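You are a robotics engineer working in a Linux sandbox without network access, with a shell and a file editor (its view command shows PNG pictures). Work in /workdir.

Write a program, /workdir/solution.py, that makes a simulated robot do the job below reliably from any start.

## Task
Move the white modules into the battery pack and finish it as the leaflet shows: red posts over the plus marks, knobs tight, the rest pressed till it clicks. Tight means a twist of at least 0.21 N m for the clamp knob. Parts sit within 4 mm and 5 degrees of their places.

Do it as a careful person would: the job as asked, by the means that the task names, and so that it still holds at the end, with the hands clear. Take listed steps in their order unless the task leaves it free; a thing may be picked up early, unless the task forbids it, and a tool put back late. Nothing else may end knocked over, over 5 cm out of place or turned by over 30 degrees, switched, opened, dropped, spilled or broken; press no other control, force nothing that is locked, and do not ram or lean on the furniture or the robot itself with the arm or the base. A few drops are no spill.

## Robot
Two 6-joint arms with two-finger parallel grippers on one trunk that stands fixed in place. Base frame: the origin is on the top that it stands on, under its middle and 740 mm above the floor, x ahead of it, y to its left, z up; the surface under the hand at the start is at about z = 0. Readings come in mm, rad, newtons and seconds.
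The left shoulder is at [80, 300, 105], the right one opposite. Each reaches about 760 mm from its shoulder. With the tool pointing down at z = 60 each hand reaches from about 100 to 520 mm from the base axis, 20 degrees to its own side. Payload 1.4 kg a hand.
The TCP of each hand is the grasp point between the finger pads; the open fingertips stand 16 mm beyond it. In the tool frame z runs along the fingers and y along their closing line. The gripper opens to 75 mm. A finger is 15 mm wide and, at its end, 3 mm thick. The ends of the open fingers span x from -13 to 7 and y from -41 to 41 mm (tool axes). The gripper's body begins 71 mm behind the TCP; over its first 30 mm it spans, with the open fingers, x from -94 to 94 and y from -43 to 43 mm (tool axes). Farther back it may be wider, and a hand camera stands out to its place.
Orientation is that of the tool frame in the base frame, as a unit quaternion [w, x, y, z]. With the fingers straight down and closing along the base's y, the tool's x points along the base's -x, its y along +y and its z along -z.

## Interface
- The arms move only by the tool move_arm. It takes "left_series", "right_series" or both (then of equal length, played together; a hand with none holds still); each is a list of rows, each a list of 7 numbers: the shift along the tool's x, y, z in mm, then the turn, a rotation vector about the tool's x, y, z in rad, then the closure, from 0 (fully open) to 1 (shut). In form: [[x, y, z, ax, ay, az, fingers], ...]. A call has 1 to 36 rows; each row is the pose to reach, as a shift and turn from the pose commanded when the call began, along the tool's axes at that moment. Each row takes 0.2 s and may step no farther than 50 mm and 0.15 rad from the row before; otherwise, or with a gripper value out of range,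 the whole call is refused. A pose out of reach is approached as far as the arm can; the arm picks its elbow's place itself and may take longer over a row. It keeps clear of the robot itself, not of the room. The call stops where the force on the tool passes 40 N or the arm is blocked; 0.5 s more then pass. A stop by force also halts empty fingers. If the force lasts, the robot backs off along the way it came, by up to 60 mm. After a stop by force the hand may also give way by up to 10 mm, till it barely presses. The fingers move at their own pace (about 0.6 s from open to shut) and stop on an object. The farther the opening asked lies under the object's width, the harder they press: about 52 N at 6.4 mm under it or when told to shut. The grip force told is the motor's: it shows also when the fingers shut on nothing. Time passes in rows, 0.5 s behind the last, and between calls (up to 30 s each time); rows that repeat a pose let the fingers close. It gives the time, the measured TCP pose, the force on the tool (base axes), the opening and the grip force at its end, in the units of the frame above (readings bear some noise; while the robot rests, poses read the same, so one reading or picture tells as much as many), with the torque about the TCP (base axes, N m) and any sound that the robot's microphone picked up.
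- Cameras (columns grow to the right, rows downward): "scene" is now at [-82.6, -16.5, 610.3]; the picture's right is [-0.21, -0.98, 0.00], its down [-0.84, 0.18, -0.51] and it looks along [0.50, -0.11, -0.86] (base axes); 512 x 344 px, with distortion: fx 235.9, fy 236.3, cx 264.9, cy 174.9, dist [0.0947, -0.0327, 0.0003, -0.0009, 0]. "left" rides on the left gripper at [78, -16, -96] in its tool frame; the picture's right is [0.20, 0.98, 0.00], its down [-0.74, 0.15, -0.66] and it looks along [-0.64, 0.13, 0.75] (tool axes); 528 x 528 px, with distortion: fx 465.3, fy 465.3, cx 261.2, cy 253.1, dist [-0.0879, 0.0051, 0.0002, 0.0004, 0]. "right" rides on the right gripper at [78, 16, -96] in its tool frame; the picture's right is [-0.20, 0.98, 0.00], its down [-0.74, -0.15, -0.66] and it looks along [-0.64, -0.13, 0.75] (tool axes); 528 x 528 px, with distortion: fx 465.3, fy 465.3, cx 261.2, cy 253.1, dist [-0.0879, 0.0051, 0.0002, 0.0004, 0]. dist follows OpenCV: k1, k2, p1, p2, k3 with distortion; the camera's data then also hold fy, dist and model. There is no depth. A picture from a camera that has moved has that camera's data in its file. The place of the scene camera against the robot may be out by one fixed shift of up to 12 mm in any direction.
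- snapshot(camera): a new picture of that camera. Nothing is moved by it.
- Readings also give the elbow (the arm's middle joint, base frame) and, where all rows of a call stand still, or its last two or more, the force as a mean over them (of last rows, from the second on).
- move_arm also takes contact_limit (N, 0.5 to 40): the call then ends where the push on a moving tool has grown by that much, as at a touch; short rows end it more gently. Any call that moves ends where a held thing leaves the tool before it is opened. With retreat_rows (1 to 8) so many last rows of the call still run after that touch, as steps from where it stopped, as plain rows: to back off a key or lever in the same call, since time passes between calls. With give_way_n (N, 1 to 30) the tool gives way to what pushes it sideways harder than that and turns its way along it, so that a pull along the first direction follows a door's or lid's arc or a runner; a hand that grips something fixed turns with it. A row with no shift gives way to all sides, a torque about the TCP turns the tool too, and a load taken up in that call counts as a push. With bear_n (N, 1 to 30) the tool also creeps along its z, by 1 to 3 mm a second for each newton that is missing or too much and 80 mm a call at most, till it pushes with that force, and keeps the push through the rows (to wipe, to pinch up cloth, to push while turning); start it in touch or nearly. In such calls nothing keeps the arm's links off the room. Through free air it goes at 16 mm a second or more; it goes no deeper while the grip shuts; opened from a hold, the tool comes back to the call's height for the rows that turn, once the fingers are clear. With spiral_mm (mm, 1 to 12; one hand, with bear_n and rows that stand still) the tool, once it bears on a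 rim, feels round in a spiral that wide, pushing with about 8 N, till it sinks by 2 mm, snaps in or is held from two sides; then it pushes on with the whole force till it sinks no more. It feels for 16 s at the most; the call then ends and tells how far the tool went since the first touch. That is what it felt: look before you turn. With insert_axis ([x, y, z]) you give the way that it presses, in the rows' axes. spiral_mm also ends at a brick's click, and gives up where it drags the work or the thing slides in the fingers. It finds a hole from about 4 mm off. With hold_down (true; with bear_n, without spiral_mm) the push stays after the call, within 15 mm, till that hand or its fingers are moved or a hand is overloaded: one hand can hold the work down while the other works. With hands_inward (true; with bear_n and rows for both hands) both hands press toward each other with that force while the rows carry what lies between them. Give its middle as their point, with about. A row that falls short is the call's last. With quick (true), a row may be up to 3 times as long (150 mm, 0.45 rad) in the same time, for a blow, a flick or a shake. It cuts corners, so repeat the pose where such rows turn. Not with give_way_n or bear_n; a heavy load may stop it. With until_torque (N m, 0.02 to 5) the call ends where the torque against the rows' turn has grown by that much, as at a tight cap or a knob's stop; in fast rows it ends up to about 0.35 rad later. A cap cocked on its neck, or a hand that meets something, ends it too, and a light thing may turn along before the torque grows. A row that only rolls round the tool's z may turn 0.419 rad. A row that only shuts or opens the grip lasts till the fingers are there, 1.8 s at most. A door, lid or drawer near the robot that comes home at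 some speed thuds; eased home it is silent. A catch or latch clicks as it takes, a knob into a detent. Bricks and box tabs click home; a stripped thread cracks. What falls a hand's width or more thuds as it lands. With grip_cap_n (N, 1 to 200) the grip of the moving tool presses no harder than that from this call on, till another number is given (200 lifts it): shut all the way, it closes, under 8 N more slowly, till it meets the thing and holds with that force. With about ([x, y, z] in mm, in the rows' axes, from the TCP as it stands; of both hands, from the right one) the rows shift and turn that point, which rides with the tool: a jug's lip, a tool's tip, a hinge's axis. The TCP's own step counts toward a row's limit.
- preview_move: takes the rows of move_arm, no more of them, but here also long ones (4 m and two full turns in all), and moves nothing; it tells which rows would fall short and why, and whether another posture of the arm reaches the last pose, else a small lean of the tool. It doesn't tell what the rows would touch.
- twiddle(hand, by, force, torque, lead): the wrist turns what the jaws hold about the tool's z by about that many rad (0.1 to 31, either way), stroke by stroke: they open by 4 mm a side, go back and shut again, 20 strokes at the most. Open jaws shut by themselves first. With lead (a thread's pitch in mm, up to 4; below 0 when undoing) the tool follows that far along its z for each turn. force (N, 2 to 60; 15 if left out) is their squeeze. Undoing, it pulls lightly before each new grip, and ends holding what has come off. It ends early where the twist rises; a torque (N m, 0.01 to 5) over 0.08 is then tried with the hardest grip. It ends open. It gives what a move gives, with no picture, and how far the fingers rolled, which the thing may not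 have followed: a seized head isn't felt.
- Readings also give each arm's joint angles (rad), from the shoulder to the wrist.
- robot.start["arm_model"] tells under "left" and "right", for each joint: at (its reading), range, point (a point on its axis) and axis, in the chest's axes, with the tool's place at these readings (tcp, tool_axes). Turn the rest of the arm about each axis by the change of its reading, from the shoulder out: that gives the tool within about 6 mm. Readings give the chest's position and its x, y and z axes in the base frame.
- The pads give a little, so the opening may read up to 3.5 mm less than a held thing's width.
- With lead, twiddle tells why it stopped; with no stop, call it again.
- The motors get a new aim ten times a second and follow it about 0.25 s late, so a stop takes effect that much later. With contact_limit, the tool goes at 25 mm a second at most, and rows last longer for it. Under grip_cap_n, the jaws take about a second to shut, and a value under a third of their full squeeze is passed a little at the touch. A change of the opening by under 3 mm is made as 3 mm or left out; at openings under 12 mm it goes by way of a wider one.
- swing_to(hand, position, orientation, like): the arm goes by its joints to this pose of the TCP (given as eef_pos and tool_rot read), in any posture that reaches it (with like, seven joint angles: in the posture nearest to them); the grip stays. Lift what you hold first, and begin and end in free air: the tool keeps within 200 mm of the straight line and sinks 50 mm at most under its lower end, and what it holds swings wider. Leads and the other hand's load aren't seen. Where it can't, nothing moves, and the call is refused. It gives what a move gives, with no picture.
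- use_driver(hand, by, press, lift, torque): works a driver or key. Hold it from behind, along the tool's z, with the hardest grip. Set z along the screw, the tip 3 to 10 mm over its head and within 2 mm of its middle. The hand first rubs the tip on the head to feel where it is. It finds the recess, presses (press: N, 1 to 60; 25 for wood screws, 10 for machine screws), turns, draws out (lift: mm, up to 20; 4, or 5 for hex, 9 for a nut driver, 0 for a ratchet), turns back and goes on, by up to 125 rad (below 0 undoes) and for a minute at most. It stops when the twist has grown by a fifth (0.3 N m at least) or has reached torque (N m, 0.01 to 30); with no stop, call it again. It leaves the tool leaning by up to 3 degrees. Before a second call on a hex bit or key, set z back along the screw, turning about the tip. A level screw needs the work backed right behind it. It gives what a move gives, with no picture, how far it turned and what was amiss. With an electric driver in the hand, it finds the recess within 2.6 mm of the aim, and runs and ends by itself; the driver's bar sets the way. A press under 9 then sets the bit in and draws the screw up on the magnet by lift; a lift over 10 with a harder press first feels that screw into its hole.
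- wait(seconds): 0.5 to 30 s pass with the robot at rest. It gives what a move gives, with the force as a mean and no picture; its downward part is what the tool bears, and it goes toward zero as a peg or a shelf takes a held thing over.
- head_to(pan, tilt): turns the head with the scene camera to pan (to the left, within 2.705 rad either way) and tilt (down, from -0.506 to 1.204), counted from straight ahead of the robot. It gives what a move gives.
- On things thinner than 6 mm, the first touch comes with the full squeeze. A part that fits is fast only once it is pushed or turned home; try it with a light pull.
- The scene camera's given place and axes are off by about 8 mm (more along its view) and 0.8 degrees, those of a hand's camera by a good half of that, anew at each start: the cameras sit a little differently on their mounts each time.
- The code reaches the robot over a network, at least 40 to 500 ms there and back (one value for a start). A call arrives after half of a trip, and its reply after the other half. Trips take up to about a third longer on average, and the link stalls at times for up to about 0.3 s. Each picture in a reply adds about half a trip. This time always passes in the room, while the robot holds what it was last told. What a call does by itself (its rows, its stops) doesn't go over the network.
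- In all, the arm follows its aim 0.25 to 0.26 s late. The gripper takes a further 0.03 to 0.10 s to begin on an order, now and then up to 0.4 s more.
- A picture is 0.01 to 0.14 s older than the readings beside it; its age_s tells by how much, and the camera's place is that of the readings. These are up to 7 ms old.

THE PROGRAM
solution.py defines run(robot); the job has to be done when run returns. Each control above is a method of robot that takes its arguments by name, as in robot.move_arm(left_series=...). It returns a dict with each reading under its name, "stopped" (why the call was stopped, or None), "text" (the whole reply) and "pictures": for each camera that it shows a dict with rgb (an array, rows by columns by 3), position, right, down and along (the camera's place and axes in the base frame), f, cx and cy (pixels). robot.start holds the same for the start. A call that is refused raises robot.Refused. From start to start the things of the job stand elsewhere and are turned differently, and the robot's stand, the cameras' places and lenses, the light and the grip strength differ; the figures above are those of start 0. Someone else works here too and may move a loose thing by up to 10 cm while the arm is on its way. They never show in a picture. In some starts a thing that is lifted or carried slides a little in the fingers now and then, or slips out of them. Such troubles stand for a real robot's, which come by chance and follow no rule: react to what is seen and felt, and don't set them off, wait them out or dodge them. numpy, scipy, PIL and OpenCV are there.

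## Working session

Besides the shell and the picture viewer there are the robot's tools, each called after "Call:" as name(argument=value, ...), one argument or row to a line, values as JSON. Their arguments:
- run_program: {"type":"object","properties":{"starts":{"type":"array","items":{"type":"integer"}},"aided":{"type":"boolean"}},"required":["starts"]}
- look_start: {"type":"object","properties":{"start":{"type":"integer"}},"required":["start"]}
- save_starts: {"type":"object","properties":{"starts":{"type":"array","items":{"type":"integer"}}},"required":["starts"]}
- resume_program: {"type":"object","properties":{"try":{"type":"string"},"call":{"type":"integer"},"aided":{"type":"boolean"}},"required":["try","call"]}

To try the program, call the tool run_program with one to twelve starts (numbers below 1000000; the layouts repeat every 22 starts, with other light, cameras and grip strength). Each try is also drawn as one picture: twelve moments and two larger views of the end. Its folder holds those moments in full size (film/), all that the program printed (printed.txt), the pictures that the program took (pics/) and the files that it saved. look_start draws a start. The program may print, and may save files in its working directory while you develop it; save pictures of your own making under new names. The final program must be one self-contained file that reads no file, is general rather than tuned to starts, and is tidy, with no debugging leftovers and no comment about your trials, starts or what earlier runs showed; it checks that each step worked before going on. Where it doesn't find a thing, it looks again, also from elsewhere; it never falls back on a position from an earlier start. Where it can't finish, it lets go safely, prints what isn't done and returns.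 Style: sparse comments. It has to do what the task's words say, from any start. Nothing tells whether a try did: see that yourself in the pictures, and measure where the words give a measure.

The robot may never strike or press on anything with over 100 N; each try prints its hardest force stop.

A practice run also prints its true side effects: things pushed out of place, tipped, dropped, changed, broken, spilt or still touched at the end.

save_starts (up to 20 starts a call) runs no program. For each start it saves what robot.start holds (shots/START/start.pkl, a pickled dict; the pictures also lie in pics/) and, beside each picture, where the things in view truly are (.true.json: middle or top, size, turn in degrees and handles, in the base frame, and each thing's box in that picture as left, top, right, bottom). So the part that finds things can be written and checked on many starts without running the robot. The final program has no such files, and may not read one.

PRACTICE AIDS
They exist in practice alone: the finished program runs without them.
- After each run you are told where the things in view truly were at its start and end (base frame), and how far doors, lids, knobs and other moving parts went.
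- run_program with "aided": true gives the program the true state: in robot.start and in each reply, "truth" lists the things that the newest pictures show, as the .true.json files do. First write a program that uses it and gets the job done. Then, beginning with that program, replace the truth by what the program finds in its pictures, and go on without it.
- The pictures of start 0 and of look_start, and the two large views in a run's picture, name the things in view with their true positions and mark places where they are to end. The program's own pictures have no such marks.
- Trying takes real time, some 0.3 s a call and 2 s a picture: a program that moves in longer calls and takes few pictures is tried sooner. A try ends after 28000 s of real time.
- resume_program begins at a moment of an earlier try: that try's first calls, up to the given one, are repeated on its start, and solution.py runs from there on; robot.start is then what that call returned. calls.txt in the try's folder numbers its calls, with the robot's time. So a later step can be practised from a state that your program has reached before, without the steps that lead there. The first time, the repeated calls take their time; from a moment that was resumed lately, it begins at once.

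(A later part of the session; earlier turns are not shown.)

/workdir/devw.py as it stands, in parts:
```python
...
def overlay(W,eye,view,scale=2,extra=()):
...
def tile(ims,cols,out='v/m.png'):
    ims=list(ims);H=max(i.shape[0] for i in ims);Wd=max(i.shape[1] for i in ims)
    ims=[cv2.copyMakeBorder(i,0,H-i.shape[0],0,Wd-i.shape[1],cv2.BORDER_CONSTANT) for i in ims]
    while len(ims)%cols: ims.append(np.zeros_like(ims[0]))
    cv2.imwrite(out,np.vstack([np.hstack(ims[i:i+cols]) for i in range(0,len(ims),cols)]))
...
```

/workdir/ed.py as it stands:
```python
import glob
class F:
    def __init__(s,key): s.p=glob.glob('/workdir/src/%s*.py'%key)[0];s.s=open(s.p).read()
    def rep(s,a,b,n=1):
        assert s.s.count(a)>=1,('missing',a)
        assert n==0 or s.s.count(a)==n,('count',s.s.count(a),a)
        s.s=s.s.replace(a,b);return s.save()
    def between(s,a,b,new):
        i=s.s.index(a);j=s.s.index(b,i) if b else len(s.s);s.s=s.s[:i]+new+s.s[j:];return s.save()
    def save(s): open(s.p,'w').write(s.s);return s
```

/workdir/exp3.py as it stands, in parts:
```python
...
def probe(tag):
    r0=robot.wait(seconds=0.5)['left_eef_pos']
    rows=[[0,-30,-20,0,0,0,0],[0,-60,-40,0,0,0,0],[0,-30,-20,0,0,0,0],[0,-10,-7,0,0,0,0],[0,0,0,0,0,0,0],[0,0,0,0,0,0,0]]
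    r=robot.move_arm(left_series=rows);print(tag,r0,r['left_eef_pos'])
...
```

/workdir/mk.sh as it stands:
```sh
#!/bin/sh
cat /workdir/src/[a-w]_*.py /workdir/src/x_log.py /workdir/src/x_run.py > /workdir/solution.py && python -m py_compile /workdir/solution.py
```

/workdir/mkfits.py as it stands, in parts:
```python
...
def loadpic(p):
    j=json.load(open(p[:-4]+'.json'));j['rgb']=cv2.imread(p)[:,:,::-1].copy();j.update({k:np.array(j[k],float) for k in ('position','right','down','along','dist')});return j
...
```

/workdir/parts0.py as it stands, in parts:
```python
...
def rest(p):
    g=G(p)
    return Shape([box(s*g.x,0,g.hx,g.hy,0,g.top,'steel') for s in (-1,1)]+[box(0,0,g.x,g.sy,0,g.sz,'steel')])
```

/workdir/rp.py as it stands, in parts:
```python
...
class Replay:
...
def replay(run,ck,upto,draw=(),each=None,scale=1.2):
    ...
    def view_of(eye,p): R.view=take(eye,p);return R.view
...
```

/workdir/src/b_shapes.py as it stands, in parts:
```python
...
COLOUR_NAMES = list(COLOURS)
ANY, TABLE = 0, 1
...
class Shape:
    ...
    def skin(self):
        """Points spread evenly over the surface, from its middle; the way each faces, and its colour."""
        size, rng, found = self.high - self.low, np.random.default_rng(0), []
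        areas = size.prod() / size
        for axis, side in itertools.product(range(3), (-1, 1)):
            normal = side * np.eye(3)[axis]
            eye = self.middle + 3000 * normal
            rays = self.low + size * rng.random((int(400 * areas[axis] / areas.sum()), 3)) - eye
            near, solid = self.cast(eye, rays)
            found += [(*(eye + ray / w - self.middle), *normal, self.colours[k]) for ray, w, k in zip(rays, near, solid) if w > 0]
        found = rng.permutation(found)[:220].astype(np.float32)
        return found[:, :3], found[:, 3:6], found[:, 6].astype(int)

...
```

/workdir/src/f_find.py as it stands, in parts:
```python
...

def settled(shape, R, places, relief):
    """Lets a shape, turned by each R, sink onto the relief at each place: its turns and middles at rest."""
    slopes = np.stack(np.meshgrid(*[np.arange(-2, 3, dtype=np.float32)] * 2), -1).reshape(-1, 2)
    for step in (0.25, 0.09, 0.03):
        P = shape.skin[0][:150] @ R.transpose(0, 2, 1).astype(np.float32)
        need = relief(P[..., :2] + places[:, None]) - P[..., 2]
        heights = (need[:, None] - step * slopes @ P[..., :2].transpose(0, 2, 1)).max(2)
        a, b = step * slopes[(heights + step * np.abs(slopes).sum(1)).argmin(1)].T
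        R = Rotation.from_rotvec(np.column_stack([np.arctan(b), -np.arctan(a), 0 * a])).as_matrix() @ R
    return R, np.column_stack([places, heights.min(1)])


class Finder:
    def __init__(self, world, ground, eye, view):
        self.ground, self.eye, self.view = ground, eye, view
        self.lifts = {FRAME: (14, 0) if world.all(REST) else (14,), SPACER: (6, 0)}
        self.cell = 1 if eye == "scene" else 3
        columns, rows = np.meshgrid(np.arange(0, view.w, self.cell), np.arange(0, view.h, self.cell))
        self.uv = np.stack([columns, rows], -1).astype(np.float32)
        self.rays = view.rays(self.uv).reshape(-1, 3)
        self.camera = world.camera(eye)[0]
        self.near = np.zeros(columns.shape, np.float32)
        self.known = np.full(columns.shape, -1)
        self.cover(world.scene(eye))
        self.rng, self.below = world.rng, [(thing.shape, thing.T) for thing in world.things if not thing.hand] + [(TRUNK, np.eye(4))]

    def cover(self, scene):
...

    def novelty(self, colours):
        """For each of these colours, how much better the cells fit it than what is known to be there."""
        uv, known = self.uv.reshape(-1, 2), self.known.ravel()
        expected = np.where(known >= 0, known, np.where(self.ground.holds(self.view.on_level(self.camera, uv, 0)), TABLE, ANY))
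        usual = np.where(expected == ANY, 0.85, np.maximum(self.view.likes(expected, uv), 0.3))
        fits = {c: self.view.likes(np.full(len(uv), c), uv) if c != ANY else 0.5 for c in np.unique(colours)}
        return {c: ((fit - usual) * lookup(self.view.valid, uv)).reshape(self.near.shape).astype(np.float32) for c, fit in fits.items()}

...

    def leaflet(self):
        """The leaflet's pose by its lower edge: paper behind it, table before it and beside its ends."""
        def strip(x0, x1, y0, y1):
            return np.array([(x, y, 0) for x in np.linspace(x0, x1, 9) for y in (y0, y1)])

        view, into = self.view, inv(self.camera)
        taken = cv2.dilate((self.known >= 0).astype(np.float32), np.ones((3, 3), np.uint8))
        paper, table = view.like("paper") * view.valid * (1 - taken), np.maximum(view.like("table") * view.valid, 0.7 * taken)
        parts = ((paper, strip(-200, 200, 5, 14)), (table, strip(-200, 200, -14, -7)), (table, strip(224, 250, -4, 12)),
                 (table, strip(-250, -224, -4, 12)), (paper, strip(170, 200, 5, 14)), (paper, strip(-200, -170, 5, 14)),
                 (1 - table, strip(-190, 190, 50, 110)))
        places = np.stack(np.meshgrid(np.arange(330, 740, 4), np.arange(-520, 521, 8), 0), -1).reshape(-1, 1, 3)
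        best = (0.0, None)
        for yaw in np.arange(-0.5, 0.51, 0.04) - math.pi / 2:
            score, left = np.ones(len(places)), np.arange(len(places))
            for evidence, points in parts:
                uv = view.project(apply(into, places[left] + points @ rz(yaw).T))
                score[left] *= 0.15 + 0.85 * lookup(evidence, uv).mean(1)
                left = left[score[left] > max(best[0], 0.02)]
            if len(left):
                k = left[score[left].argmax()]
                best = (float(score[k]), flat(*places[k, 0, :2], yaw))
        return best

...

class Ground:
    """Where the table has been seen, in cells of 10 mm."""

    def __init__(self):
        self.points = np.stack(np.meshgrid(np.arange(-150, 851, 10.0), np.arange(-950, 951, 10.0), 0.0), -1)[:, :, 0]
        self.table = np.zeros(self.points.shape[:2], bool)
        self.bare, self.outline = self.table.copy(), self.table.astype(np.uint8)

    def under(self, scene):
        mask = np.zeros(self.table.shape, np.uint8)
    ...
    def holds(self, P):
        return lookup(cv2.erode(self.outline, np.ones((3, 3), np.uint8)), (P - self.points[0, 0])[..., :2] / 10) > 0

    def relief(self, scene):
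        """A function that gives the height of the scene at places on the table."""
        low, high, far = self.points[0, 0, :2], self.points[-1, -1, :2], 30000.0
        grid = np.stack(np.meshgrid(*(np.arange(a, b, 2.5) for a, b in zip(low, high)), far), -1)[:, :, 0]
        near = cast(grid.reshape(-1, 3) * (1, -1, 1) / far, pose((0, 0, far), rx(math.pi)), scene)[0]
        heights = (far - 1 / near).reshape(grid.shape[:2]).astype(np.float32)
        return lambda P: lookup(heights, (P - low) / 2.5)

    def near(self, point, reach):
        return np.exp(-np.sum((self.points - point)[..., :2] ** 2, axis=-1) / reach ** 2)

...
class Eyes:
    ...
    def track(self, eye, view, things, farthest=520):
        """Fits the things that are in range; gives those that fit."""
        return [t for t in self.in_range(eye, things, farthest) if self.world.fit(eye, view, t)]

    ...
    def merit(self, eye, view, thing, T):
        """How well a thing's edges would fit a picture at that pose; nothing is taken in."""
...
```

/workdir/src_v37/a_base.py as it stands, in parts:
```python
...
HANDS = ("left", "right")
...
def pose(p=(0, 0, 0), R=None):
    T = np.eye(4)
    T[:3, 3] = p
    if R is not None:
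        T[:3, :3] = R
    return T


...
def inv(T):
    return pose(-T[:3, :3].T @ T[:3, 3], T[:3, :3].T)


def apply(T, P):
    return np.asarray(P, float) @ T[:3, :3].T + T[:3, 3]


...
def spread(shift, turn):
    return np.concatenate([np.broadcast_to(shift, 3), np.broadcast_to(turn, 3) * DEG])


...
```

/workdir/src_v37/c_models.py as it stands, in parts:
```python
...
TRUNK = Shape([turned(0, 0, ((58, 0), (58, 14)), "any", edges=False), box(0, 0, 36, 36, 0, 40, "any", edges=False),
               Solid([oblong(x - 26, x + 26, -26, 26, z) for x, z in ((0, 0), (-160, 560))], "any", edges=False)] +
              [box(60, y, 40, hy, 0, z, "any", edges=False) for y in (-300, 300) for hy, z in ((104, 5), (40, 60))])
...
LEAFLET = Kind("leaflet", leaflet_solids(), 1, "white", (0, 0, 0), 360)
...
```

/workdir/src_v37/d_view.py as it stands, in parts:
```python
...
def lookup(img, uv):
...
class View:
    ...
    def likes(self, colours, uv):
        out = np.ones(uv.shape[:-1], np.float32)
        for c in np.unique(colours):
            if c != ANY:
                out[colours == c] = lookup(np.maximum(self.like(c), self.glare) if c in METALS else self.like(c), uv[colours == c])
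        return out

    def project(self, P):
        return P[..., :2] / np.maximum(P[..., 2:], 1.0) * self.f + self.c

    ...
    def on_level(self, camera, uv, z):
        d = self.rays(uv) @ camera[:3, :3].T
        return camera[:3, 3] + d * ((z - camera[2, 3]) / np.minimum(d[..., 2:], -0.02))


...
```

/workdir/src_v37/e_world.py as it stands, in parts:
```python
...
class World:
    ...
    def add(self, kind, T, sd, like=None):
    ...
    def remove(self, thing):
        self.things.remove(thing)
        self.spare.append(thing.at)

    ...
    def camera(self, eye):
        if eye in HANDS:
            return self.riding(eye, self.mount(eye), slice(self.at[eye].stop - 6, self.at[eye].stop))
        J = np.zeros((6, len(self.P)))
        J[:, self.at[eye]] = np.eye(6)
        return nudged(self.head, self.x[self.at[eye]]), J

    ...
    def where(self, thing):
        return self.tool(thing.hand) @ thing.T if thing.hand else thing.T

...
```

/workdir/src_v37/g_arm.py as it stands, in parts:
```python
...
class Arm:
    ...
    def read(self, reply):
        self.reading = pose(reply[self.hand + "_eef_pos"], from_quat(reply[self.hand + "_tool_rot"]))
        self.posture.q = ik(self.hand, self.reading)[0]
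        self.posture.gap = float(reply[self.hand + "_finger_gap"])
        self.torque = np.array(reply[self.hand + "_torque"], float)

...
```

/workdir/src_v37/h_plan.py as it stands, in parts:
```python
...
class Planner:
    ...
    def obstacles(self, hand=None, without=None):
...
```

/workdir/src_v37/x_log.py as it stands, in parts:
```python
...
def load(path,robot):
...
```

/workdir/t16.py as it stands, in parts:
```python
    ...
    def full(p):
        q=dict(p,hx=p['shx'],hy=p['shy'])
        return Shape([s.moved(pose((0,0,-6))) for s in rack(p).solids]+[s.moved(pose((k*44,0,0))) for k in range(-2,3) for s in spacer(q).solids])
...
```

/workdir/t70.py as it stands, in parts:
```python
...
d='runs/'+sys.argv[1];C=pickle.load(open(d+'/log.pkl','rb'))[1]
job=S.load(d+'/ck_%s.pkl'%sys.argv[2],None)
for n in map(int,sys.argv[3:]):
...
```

View /workdir/v/m.png

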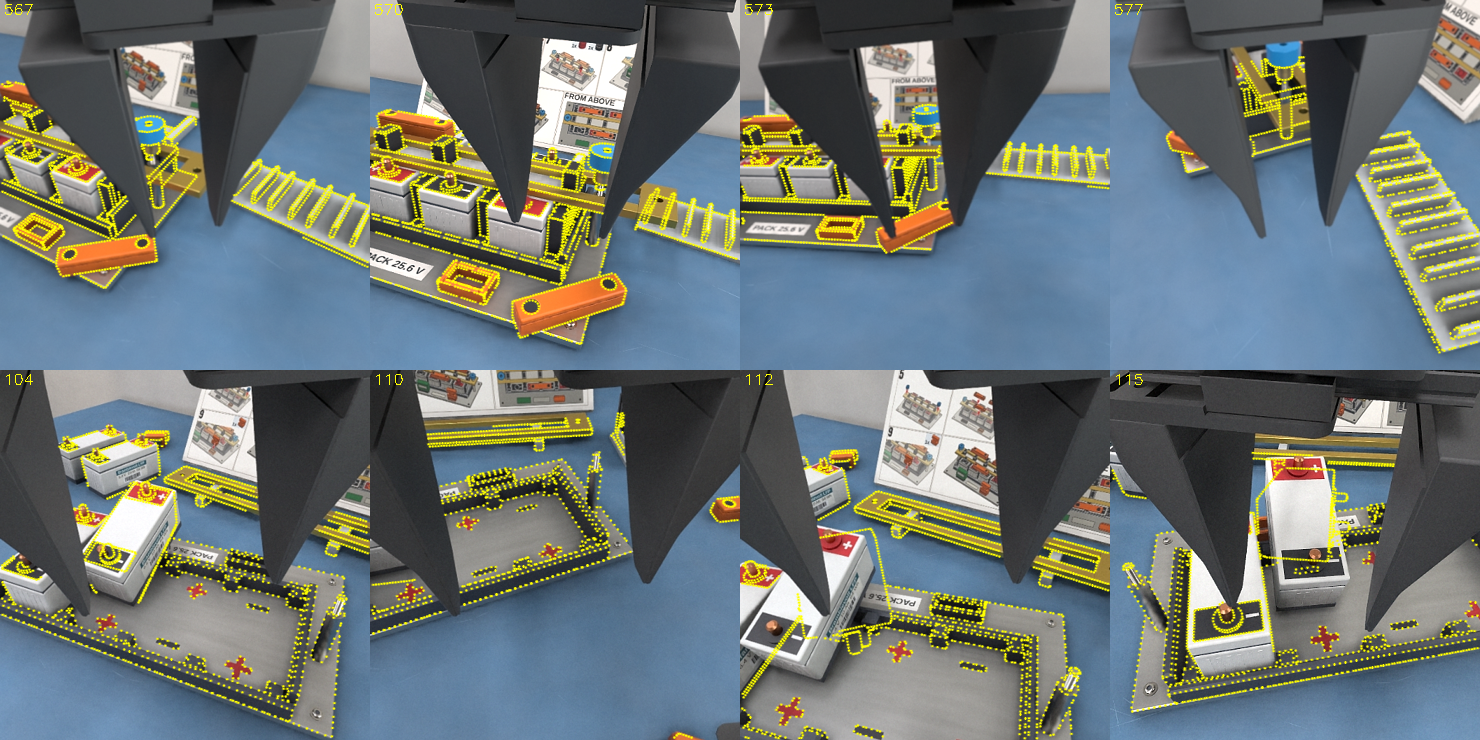

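```bash
cd /workdir; cat > e2.py <<'EOF'
from ed import F
f=F('f')
f.rep('''        self.rng, self.below = world.rng, [(thing.shape, thing.T) for thing in world.things if not thing.hand] + [(TRUNK, np.eye(4))]
''','')
f.between('''def settled(''','class Finder','')
f.between('''    def novelty(self, colours):''','''    def leaflet(self):''','')
f.rep('''class Ground:
''','''class Glimpse:
    """What a close view shows of a part's colours where nothing known has them."""

    def __init__(self, finder, shape):
        self.view, self.camera, self.near, self.cell, self.shape = finder.view, finder.camera, finder.near.copy(), finder.cell, shape
        self.uv, known = finder.uv.reshape(-1, 2), finder.known.ravel()
        expected = np.where(known >= 0, known, np.where(finder.ground.holds(self.view.on_level(self.camera, self.uv, 0)), TABLE, ANY))
        usual = np.where(expected == ANY, 0.85, np.maximum(self.view.likes(expected, self.uv), 0.3)).astype(np.float32)
        self.novelty = {c: ((self.view.likes(np.full(len(usual), c), self.uv) - usual) * lookup(self.view.valid, self.uv)).reshape(self.near.shape)
                        for c in np.unique(shape.skin[2]) if c != ANY}

    def places(self, rng, count):
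        """Points on the lines of sight to what is new."""
        weight = sum(cv2.GaussianBlur(e.clip(0), (0, 0), 2) ** 3 * np.mean(self.shape.skin[2] == c) ** 0.3 for c, e in self.novelty.items())
        weight = weight.ravel().astype(float) + 1e-9
        return self.view.on_level(self.camera, rng.choice(self.uv, count, p=weight / weight.sum()), rng.uniform(5, 100, (count, 1)))

    def explained(self, R, centres):
        """For many turns and middles of the part: how much of it would show, weighted by its fit and plain."""
        points, normals, colours = self.shape.skin
        R = (R.transpose(0, 2, 1) @ self.camera[:3, :3]).astype(np.float32)
        Q = points @ R + apply(inv(self.camera), centres).astype(np.float32)[:, None]
        depth, uv = np.maximum(Q[..., 2], 60), self.view.project(Q)
        area = np.maximum(-np.sum(normals @ R * Q, axis=2), 0) / depth * (300 / depth) ** 2
        area *= (lookup(self.near, uv / self.cell) < 1 / (depth - 4)) * lookup(self.view.valid, uv)
        fit = sum(np.sum(area[:, colours == c] * lookup(e, uv[:, colours == c] / self.cell), axis=1) for c, e in self.novelty.items())
        return np.array([fit, area.sum(1)]) / len(points)


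def settled(shape, R, centres, relief):
    """Lets a shape sink onto the relief from many turns and middles; gives these as they come to rest."""
    slopes = np.stack(np.meshgrid(*[np.arange(-2, 3, dtype=np.float32)] * 2), -1).reshape(-1, 2)
    for step in (0.2, 0.07, 0.025):
        P = shape.skin[0][:150] @ R.transpose(0, 2, 1).astype(np.float32)
        need = relief(P[..., :2] + centres[:, None, :2]) - P[..., 2]
        heights = (need[:, None] - step * slopes @ P[..., :2].transpose(0, 2, 1)).max(2)
        a, b = step * slopes[(heights + step * np.abs(slopes).sum(1)).argmin(1)].T
        R = Rotation.from_rotvec(np.column_stack([np.arctan(b), -np.arctan(a), 0 * a])).as_matrix() @ R
    return R, np.column_stack([centres[:, :2], heights.min(1)])


def perches(kind, glimpses, relief, rng):
    """Guesses for a part that has dropped onto other things: poses in which it could rest there, bred by their fit."""
    shape, rests = kind.shape, np.array(kind.rests + kind.falls)[:, :3, :3]
    centres = np.vstack([glimpse.places(rng, 3000 // len(glimpses)) for glimpse in glimpses])
    way = rng.integers(0, len(rests), len(centres))
    R, kept = Rotation.from_euler("z", rng.uniform(0, 2 * math.pi, (len(way), 1))).as_matrix() @ rests[way], 0
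    for age, scale in enumerate(0.3 * 0.78 ** np.arange(12)):
        noise = rng.normal(size=(len(way), 6)) * scale * (np.arange(len(way)) >= kept)[:, None]
        R = Rotation.from_rotvec(noise[:, 3:] * (1, 1, 2)).as_matrix() @ R
        centres = centres + shape.radius * noise[:, :3]
        if age < 8:
            R, centres = settled(shape, R, centres, relief)
        fit, area = sum(glimpse.explained(R, centres) for glimpse in glimpses)
        order = np.argsort(10 * (centres[:, 2] > 125) - fit)
        best = [order[way[order] == k][:max(60 // len(rests), 20)] for k in range(len(rests))]
        guesses = [(float(fit[k] / (area[k] + 0.03)), pose(centres[k], R[k]) @ pose(-shape.middle)) for k, *_ in best if fit[k] > 0.6 * fit.max()]
        kept = sum(map(len, best))
        R, centres, way = (np.concatenate([values[np.concatenate(best)]] * 12) for values in (R, centres, way))
    return guesses


class Ground:
''')
EOF
python e2.py && ./mk.sh
cat > t74.py <<'EOF'
# t74.py RUN CK UPTO KIND calls...: perched guesses in these pictures
import sys;B=sys.argv[1:];sys.argv=['x']
exec(open('rp.py').read())
import time
kind=globals()[B[3]];calls=[int(a) for a in B[4:]];ims=[];GL=[]
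def each(n,job,R):
    if R.last[0]==n and n in calls:
        eye,view=R.last[1],R.view;t0=time.time()
        f=Finder(job.world,job.eyes.ground,eye,view);GL.append(Glimpse(f,kind.shape))
        G=perches(kind,GL,job.eyes.ground.relief(job.planner.obstacles()),np.random.default_rng(n));t1=time.time()-t0
        out=[]
        for s,T in G:
            t=job.world.add(kind,T,spread(8,8));m=job.eyes.merit(eye,view,t,T);job.world.remove(t);out.append((s+1.3*m,s,m,T))
        out.sort(key=lambda o:-o[0])
        for _,s,m,T in out[:3]: print(n,eye,'%.1fs score %.2f merit %.2f'%(t1,s,m),apply(T,kind.shape.middle),'up',T[2,:3])
        t=job.world.add(kind,out[0][3],spread(8,8)) if out else None
        im=overlay(job.world,eye,view,0.7);cv2.putText(im,str(n),(3,14),0,0.5,(0,255,255),1);ims.append(im)
        if t: job.world.remove(t)
replay(B[0],int(B[1]),int(B[2]),(),each)
tile(ims,4,os.environ.get('OUT','v/m.png'))
EOF
cat > stack.py <<'EOF'
import sys,cv2,numpy as np
I=[cv2.imread(p) for p in sys.argv[1:]];W=max(i.shape[1] for i in I)
cv2.imwrite('v/m.png',np.vstack([cv2.copyMakeBorder(i,0,0,0,W-i.shape[1],cv2.BORDER_CONSTANT) for i in I]))
EOF
export OMP_NUM_THREADS=1 OPENBLAS_NUM_THREADS=1; (OUT=v/a.png python t74.py 037_start10 100 118 MODULE 104 110 112 115 | grep score > o1.txt;  OUT=v/c.png python t74.py 037_start26 746 765 FRAME 749 751 753 757 | grep score >> o1.txt) & OUT=v/b.png python t74.py 037_start26 187 201 SPACER 190 192 194 196 | grep score; wait; cat o1.txt; python stack.py v/a.png v/b.png v/c.png
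```

```text
190 right 0.5s score 0.20 merit 0.32 [ 452.52 -321.08   44.95] up [-0.33 -0.65 -0.69]
190 right 0.5s score 0.16 merit 0.32 [ 451.26 -336.3    46.04] up [-0.28 -0.65 -0.7 ]
192 right 0.7s score 0.20 merit 0.59 [ 441.77 -348.03   68.67] up [-0.61 -0.54  0.58]
192 right 0.7s score 0.21 merit 0.42 [ 443.27 -348.28   66.21] up [-0.49 -0.55  0.68]
194 right 0.7s score 0.25 merit 0.64 [ 469.15 -325.14   53.21] up [-0.4   0.06  0.91]
194 right 0.7s score 0.14 merit 0.33 [ 443.68 -348.23   66.01] up [-0.46 -0.54  0.71]
196 right 0.9s score 0.32 merit 0.60 [ 472.57 -327.02   48.9 ] up [-0.47  0.06  0.88]
196 right 0.9s score 0.31 merit 0.54 [ 468.03 -326.75   53.2 ] up [-0.42  0.1   0.9 ]
104 right 0.7s score 0.32 merit 0.71 [286.97  51.64  60.08] up [-0.06  0.24  0.97]
104 right 0.7s score 0.26 merit 0.24 [272.03  50.5   61.16] up [0.62 0.28 0.73]
104 right 0.7s score 0.36 merit 0.00 [335.82  72.9   46.72] up [ 0.98  0.14 -0.11]
110 right 0.8s score 0.39 merit 0.00 [319.97  87.42  42.65] up [-0.9   0.39  0.19]
110 right 0.8s score 0.38 merit 0.00 [322.05  63.03  51.76] up [ 0.95  0.26 -0.2 ]
110 right 0.8s score 0.36 merit 0.00 [332.35  69.78  49.31] up [ 0.99  0.16 -0.06]
112 right 1.1s score 0.31 merit 0.26 [319.99  58.8   51.4 ] up [ 0.95  0.15 -0.27]
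112 right 1.1s score 0.31 merit 0.25 [320.21  59.24  53.89] up [ 0.94  0.2  -0.29]
112 right 1.1s score 0.31 merit 0.22 [325.09  61.34  45.2 ] up [ 0.97  0.18 -0.19]
115 left 1.1s score 0.30 merit 0.24 [323.77  87.    38.89] up [ 0.31 -0.37 -0.88]
115 left 1.1s score 0.32 merit 0.00 [336.91  76.    36.07] up [ 0.95  0.28 -0.13]
115 left 1.1s score 0.30 merit 0.00 [329.68  74.09  43.34] up [ 0.95  0.28 -0.13]Traceback (most recent call last):
  File "/workdir/t74.py", line 20, in <module>
    tile(ims,4,os.environ.get('OUT','v/m.png'))
    ~~~~^^^^^^^^^^^^^^^^^^^^^^^^^^^^^^^^^^^^^^^
  File "<string>", line 19, in tile
ValueError: max() iterable argument is empty
[ WARN:0@0.020] global loadsave.cpp:275 findDecoder imread_('v/c.png'): can't open/read file: check file path/integrity
Traceback (most recent call last):
  File "/workdir/stack.py", line 2, in <module>
    I=[cv2.imread(p) for p in sys.argv[1:]];W=max(i.shape[1] for i in I)
                                              ~~~^^^^^^^^^^^^^^^^^^^^^^^
  File "/workdir/stack.py", line 2, in <genexpr>
    I=[cv2.imread(p) for p in sys.argv[1:]];W=max(i.shape[1] for i in I)
                                                  ^^^^^^^
AttributeError: 'NoneType' object has no attribute 'shape'
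```

View /workdir/v/m.png

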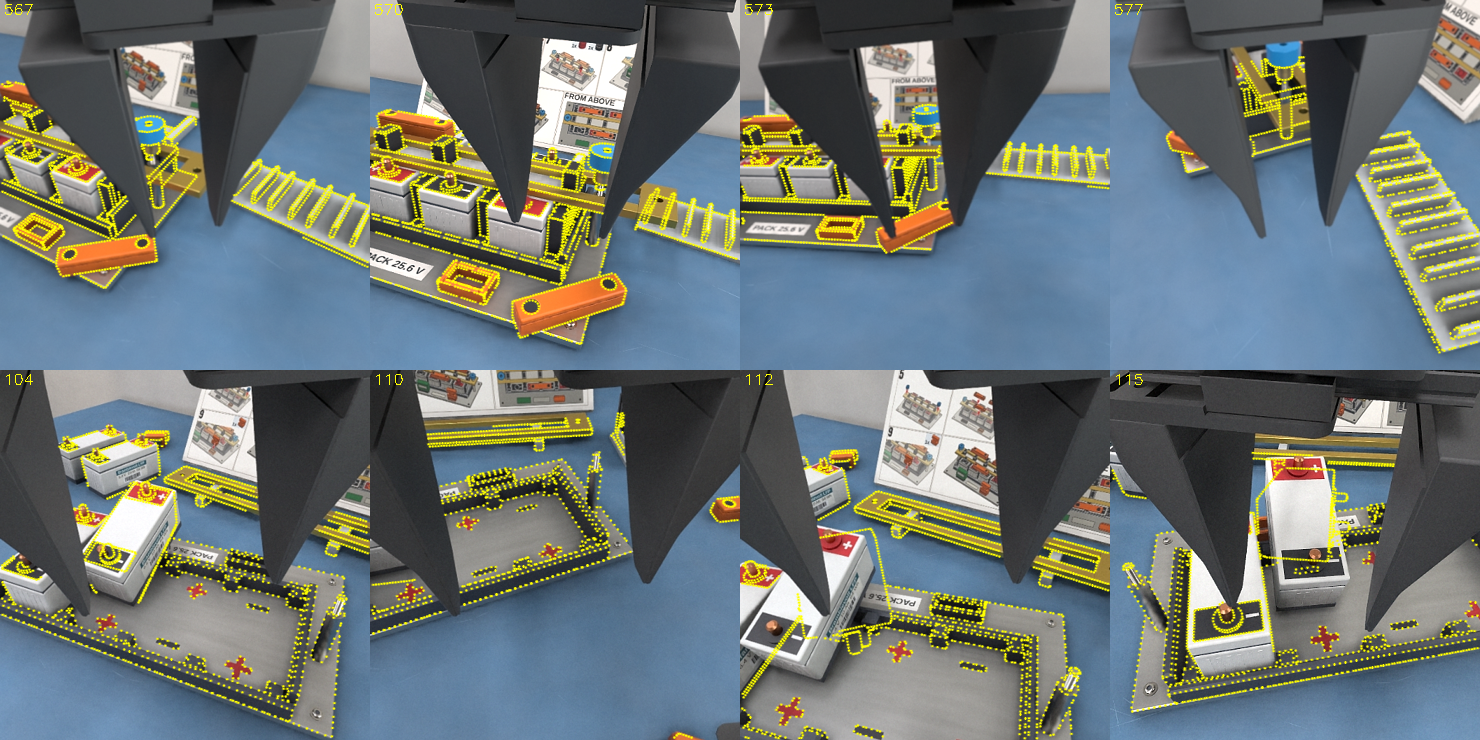

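```bash
cd /workdir; export OMP_NUM_THREADS=1 OPENBLAS_NUM_THREADS=1; python t74.py 037_start26 746 765 FRAME 749 751 753 757 2>&1 | head; cat > t75.py <<'EOF'
exec(open('t74.py').read().replace("tile(ims","#"))
T=None
for s,U in perches(kind,GL[:1],JOB.eyes.ground.relief(JOB.planner.obstacles()),np.random.default_rng(104)):
    if U[2,2]>0.95: T=U
W=perches(kind,GL,JOB.eyes.ground.relief(JOB.planner.obstacles()),np.random.default_rng(1))
for U in [T]+[w[1] for w in W]:
    print(apply(U,kind.shape.middle),U[2,:3],[np.round(g.explained(U[None,:3,:3],apply(U,kind.shape.middle)[None]).ravel()*100,1) for g in GL])
ims=[]
for g in GL:
    for c,e in g.novelty.items():
        if COLOUR_NAMES[c]=='copper': continue
        e=cv2.resize(e,(300,300),interpolation=cv2.INTER_NEAREST)[::-1,::-1]
        ims.append((np.dstack([(-e).clip(0,1),e.clip(0,1),e.clip(0,1)])*255).astype(np.uint8))
tile(ims,6)
print(np.bincount(kind.shape.skin[2]))
EOF
sed -i 's/^replay(B/JOB=replay(B/' t74.py; python t75.py 037_start10 100 116 MODULE 104 110 112 115 | tail -7
```

```text
DIVERGED at 749 snapshot move_arm
Traceback (most recent call last):
  File "/workdir/t74.py", line 20, in <module>
    tile(ims,4,os.environ.get('OUT','v/m.png'))
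    ~~~~^^^^^^^^^^^^^^^^^^^^^^^^^^^^^^^^^^^^^^^
  File "<string>", line 19, in tile
ValueError: max() iterable argument is empty
115 left 1.3s score 0.30 merit 0.00 [329.68  74.09  43.34] up [ 0.95  0.28 -0.13]
[288.36  52.28  59.63] [-0.03  0.26  0.96] [array([ 8.2, 23.1], dtype=float32), array([0.2, 1.4], dtype=float32), array([ 4.8, 28.4], dtype=float32), array([ 7.8, 33.1], dtype=float32)]
[337.44  75.42  37.45] [ 0.95  0.26 -0.14] [array([ 6., 13.], dtype=float32), array([0., 0.], dtype=float32), array([ 3.8, 14.6], dtype=float32), array([ 5.8, 18.4], dtype=float32)]
[332.33  73.51  40.06] [ 0.96  0.29 -0.03] [array([ 5.3, 12.4], dtype=float32), array([0., 0.], dtype=float32), array([ 3.5, 14. ], dtype=float32), array([ 6.7, 19.6], dtype=float32)]
[315.1   80.49  53.89] [-0.88  0.37  0.31] [array([ 4.7, 11.4], dtype=float32), array([0., 0.], dtype=float32), array([ 2.5, 10.3], dtype=float32), array([ 3.9, 19.5], dtype=float32)]
[343.1   79.04  39.74] [ 0.98  0.18 -0.08] [array([ 5.6, 13.4], dtype=float32), array([0., 0.], dtype=float32), array([ 3.5, 15.4], dtype=float32), array([ 6.2, 18.4], dtype=float32)]
[  0   0   0   0   5   0   0   2 146   0   0   0  67]
```

View /workdir/v/m.png

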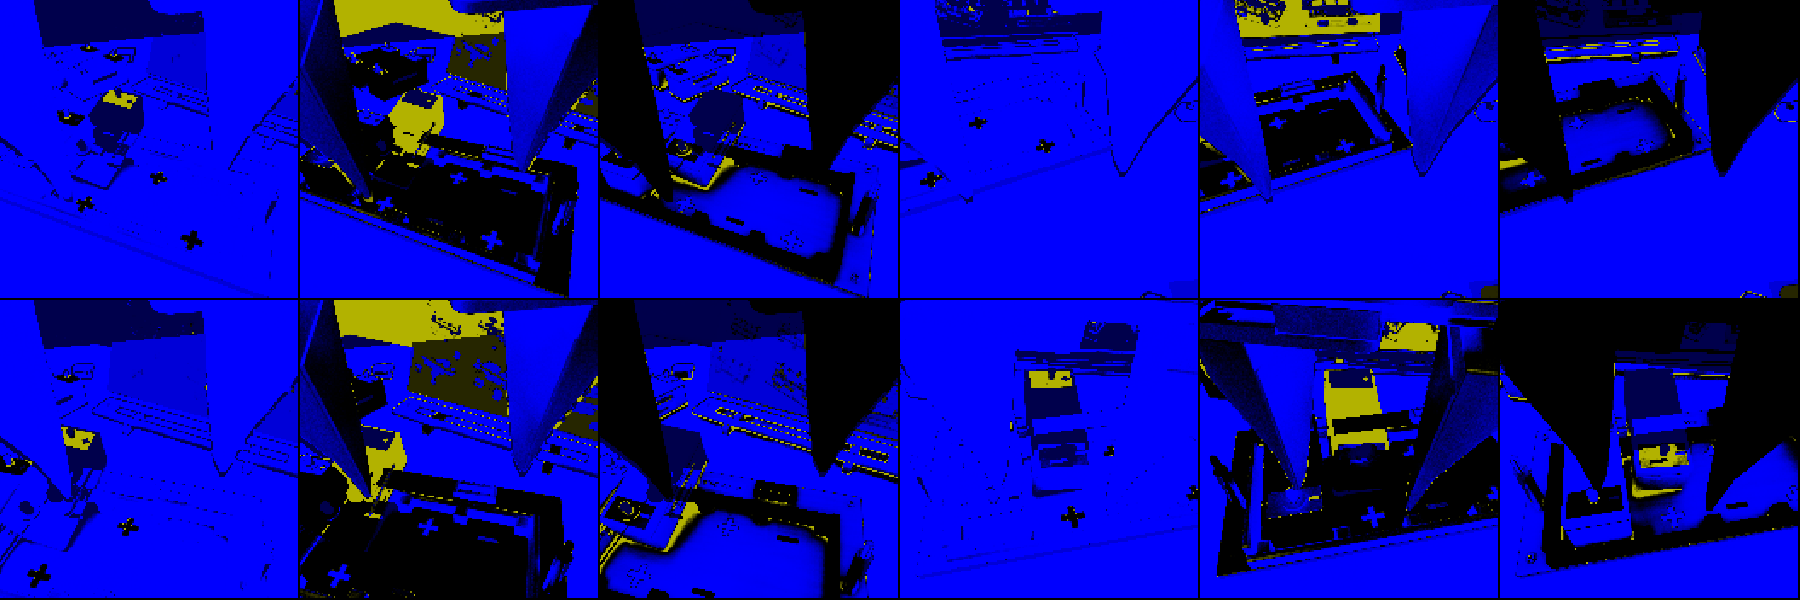

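```bash
cd /workdir; cat > e2.py <<'EOF'
from ed import F
b=F('b')
b.rep('''        """Points spread evenly over the surface, from its middle; the way each faces, and its colour."""''','''        """Points on the surface, from its middle and denser where a colour is rare; the way each faces, and its colour."""''')
b.rep("int(400 * areas","int(2000 * areas")
b.rep('''        found = rng.permutation(found)[:220].astype(np.float32)
''','''        found = np.array([row for row in found if row[6] != ANY], np.float32)
        chances = np.bincount(found[:, 6].astype(int))[found[:, 6].astype(int)] ** -0.5
        found = rng.choice(found, 220, replace=False, p=chances / chances.sum())
''')
f=F('f')
f.rep('''                        for c in np.unique(shape.skin[2]) if c != ANY}''','''                        for c in np.unique(shape.skin[2])}''')
f.between('''    def places(self, rng''','''    def explained''','''    def places(self, rng, R):
        """For each turn, a middle at which some point of the part would lie in line with a new patch of its colour."""
        points, _, colours = self.shape.skin
        weight = np.ravel([cv2.GaussianBlur(e.clip(0), (0, 0), 2) ** 3 + 1e-9 for e in self.novelty.values()]).reshape(len(self.novelty), -1)
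        weight = (weight / np.sqrt(weight.sum(1, keepdims=True))).astype(float)
        colour, cell = np.divmod(rng.choice(weight.size, len(R), p=weight.ravel() / weight.sum()), weight.shape[1])
        counts = np.unique(colours, return_counts=True)[1]
        k = np.argsort(colours)[(np.cumsum(counts) - counts)[colour] + rng.integers(0, counts[colour])]
        offsets = np.einsum("nij,nj->ni", R, points[k])
        return self.view.on_level(self.camera, self.uv[cell], rng.uniform(5, 100, (len(R), 1)) + offsets[:, 2:]) - offsets

''')
f.between('''def perches(''','''class Ground:''','''def perches(kind, glimpses, relief, rng):
    """Guesses for a part that has dropped onto other things: poses in which it could rest there, bred by their fit."""
    shape, rests = kind.shape, np.array(kind.rests + kind.falls)[:, :3, :3]
    way = rng.integers(0, len(rests), 12000)
    R = Rotation.from_euler("z", rng.uniform(0, 2 * math.pi, (len(way), 1))).as_matrix() @ rests[way]
    centres = np.vstack([glimpse.places(rng, share) for glimpse, share in zip(glimpses, np.array_split(R, len(glimpses)))])
    for age, scale in enumerate(0.2 * 0.8 ** np.arange(11)):
        if age < 6:
            R, centres = settled(shape, R, centres, relief)
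        fit, area = sum(glimpse.explained(R, centres) for glimpse in glimpses)
        order = np.argsort(10 * (centres[:, 2] > 125) - fit)
        best = [order[way[order] == k][:int(2000 * scale) // len(rests)] for k in range(len(rests))]
        guesses = [(float(fit[k] / (area[k] + 0.03)), pose(centres[k], R[k]) @ pose(-shape.middle)) for k, *_ in best if fit[k] > 0.6 * fit.max()]
        R, centres, way = (np.concatenate([values[np.concatenate(best)]] * 8) for values in (R, centres, way))
        noise = rng.normal(size=(len(way), 6)) * scale * (np.arange(len(way)) >= len(way) // 8)[:, None]
        R, centres = Rotation.from_rotvec(noise[:, 3:] * (age > 4, age > 4, 2)).as_matrix() @ R, centres + shape.radius * noise[:, :3]
    return guesses


''')
EOF
python e2.py && ./mk.sh
cat > t74.py <<'EOF'
# t74.py RUN CK UPTO KIND calls...: perched guesses in these pictures (no replay of the program: the pictures are taken in one by one)
import sys;B=sys.argv[1:];sys.argv=['x']
exec(open('rp.py').read())
import time
kind=globals()[B[3]];calls=[int(a) for a in B[4:]];ims=[];GL=[]
d='runs/'+B[0];R=Replay(d,int(B[1]),int(B[2]));job=load(d+'/ck_%s.pkl'%B[1],R)
globals()['dbg']=lambda *a:None
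for n in range(int(B[1])+1,int(B[2])+1):
    c=R.calls[n-R.base-1];R.n=n
    if 'left_eef_pos' in c[2]:
        for h in HANDS: job.arms[h].read(c[2])
    if c[0]!='snapshot': continue
    eye=c[1]['camera'];view=job.eyes.view_of(eye,loadpic(R.pics[n]))
    job.eyes.track(eye,view,[t for t in job.world.things if t.kind is not LEAFLET])
    if n in calls:
        t0=time.time()
        f=Finder(job.world,job.eyes.ground,eye,view);GL.append(Glimpse(f,kind.shape))
        G=perches(kind,GL,job.eyes.ground.relief(job.planner.obstacles()),np.random.default_rng(n));t1=time.time()-t0
        out=[]
        for s,T in G:
            t=job.world.add(kind,T,spread(8,8));m=job.eyes.merit(eye,view,t,T);job.world.remove(t);out.append((s+1.3*m,s,m,T))
        out.sort(key=lambda o:-o[0])
        for _,s,m,T in out[:2]: print(n,eye,'%.1fs score %.2f merit %.2f'%(t1,s,m),apply(T,kind.shape.middle),'up',T[2,:3])
        t=job.world.add(kind,out[0][3],spread(8,8)) if out else None
        im=overlay(job.world,eye,view,0.7);cv2.putText(im,str(n),(3,14),0,0.5,(0,255,255),1);ims.append(im)
        if t: job.world.remove(t)
tile(ims,4,os.environ.get('OUT','v/m.png'))
EOF
export OMP_NUM_THREADS=1 OPENBLAS_NUM_THREADS=1; (OUT=v/a.png python t74.py 037_start10 100 118 MODULE 104 110 112 115 > o1.txt;  OUT=v/c.png python t74.py 037_start26 746 765 FRAME 749 751 753 757  >> o1.txt) & OUT=v/b.png python t74.py 037_start26 187 201 SPACER 190 192 194 196; wait; cat o1.txt; python stack.py v/a.png v/b.png v/c.png
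```

```text
190 right 1.4s score 0.14 merit 0.51 [ 426.77 -350.02   71.92] up [-0.56 -0.55  0.62]
190 right 1.4s score 0.15 merit 0.27 [ 433.63 -352.86   65.75] up [-0.71 -0.4   0.57]
192 right 1.9s score 0.38 merit 0.39 [ 468.64 -315.45   41.04] up [-0.21 -0.02  0.98]
192 right 1.9s score 0.21 merit 0.44 [ 435.72 -352.79   65.99] up [-0.39 -0.46  0.79]
194 right 2.2s score 0.19 merit 0.63 [ 462.18 -333.95   51.39] up [ 0.6  -0.09  0.79]
194 right 2.2s score 0.20 merit 0.60 [ 467.35 -326.54   47.79] up [-0.43  0.13  0.89]
196 right 2.7s score 0.29 merit 0.60 [ 470.5  -332.07   50.4 ] up [0.59 0.02 0.8 ]
196 right 2.7s score 0.29 merit 0.52 [ 466.44 -332.64   46.75] up [-0.51  0.17  0.84]
104 right 1.4s score 0.27 merit 0.70 [289.6   53.69  58.51] up [-0.07  0.28  0.96]
104 right 1.4s score 0.26 merit 0.70 [290.33  55.25  59.16] up [0.04 0.28 0.96]
110 right 1.7s score 0.29 merit 0.00 [287.86  52.53  59.48] up [-0.09  0.31  0.94]
112 right 2.2s score 0.22 merit 0.67 [294.49  60.67  53.14] up [0.05 0.3  0.95]
112 right 2.2s score 0.26 merit 0.37 [329.59  97.97  58.32] up [-0.08  0.19  0.98]
115 left 2.7s score 0.29 merit 0.69 [288.22  53.02  59.41] up [-0.07  0.3   0.95]
115 left 2.7s score 0.29 merit 0.68 [292.5   54.47  55.84] up [-0.    0.31  0.95]
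749 right 1.4s score 0.63 merit 0.74 [245.58 -72.54  88.44] up [ 0.02 -0.58  0.82]
751 right 1.7s score 0.56 merit 0.69 [247.63 -50.09  83.43] up [0.05 0.47 0.88]
753 right 2.2s score 0.51 merit 0.77 [251.22 -35.22  85.76] up [ 0.05 -0.54  0.84]
757 left 2.6s score 0.48 merit 0.68 [252.65 -47.16  79.91] up [-0.06 -0.24  0.97]
```

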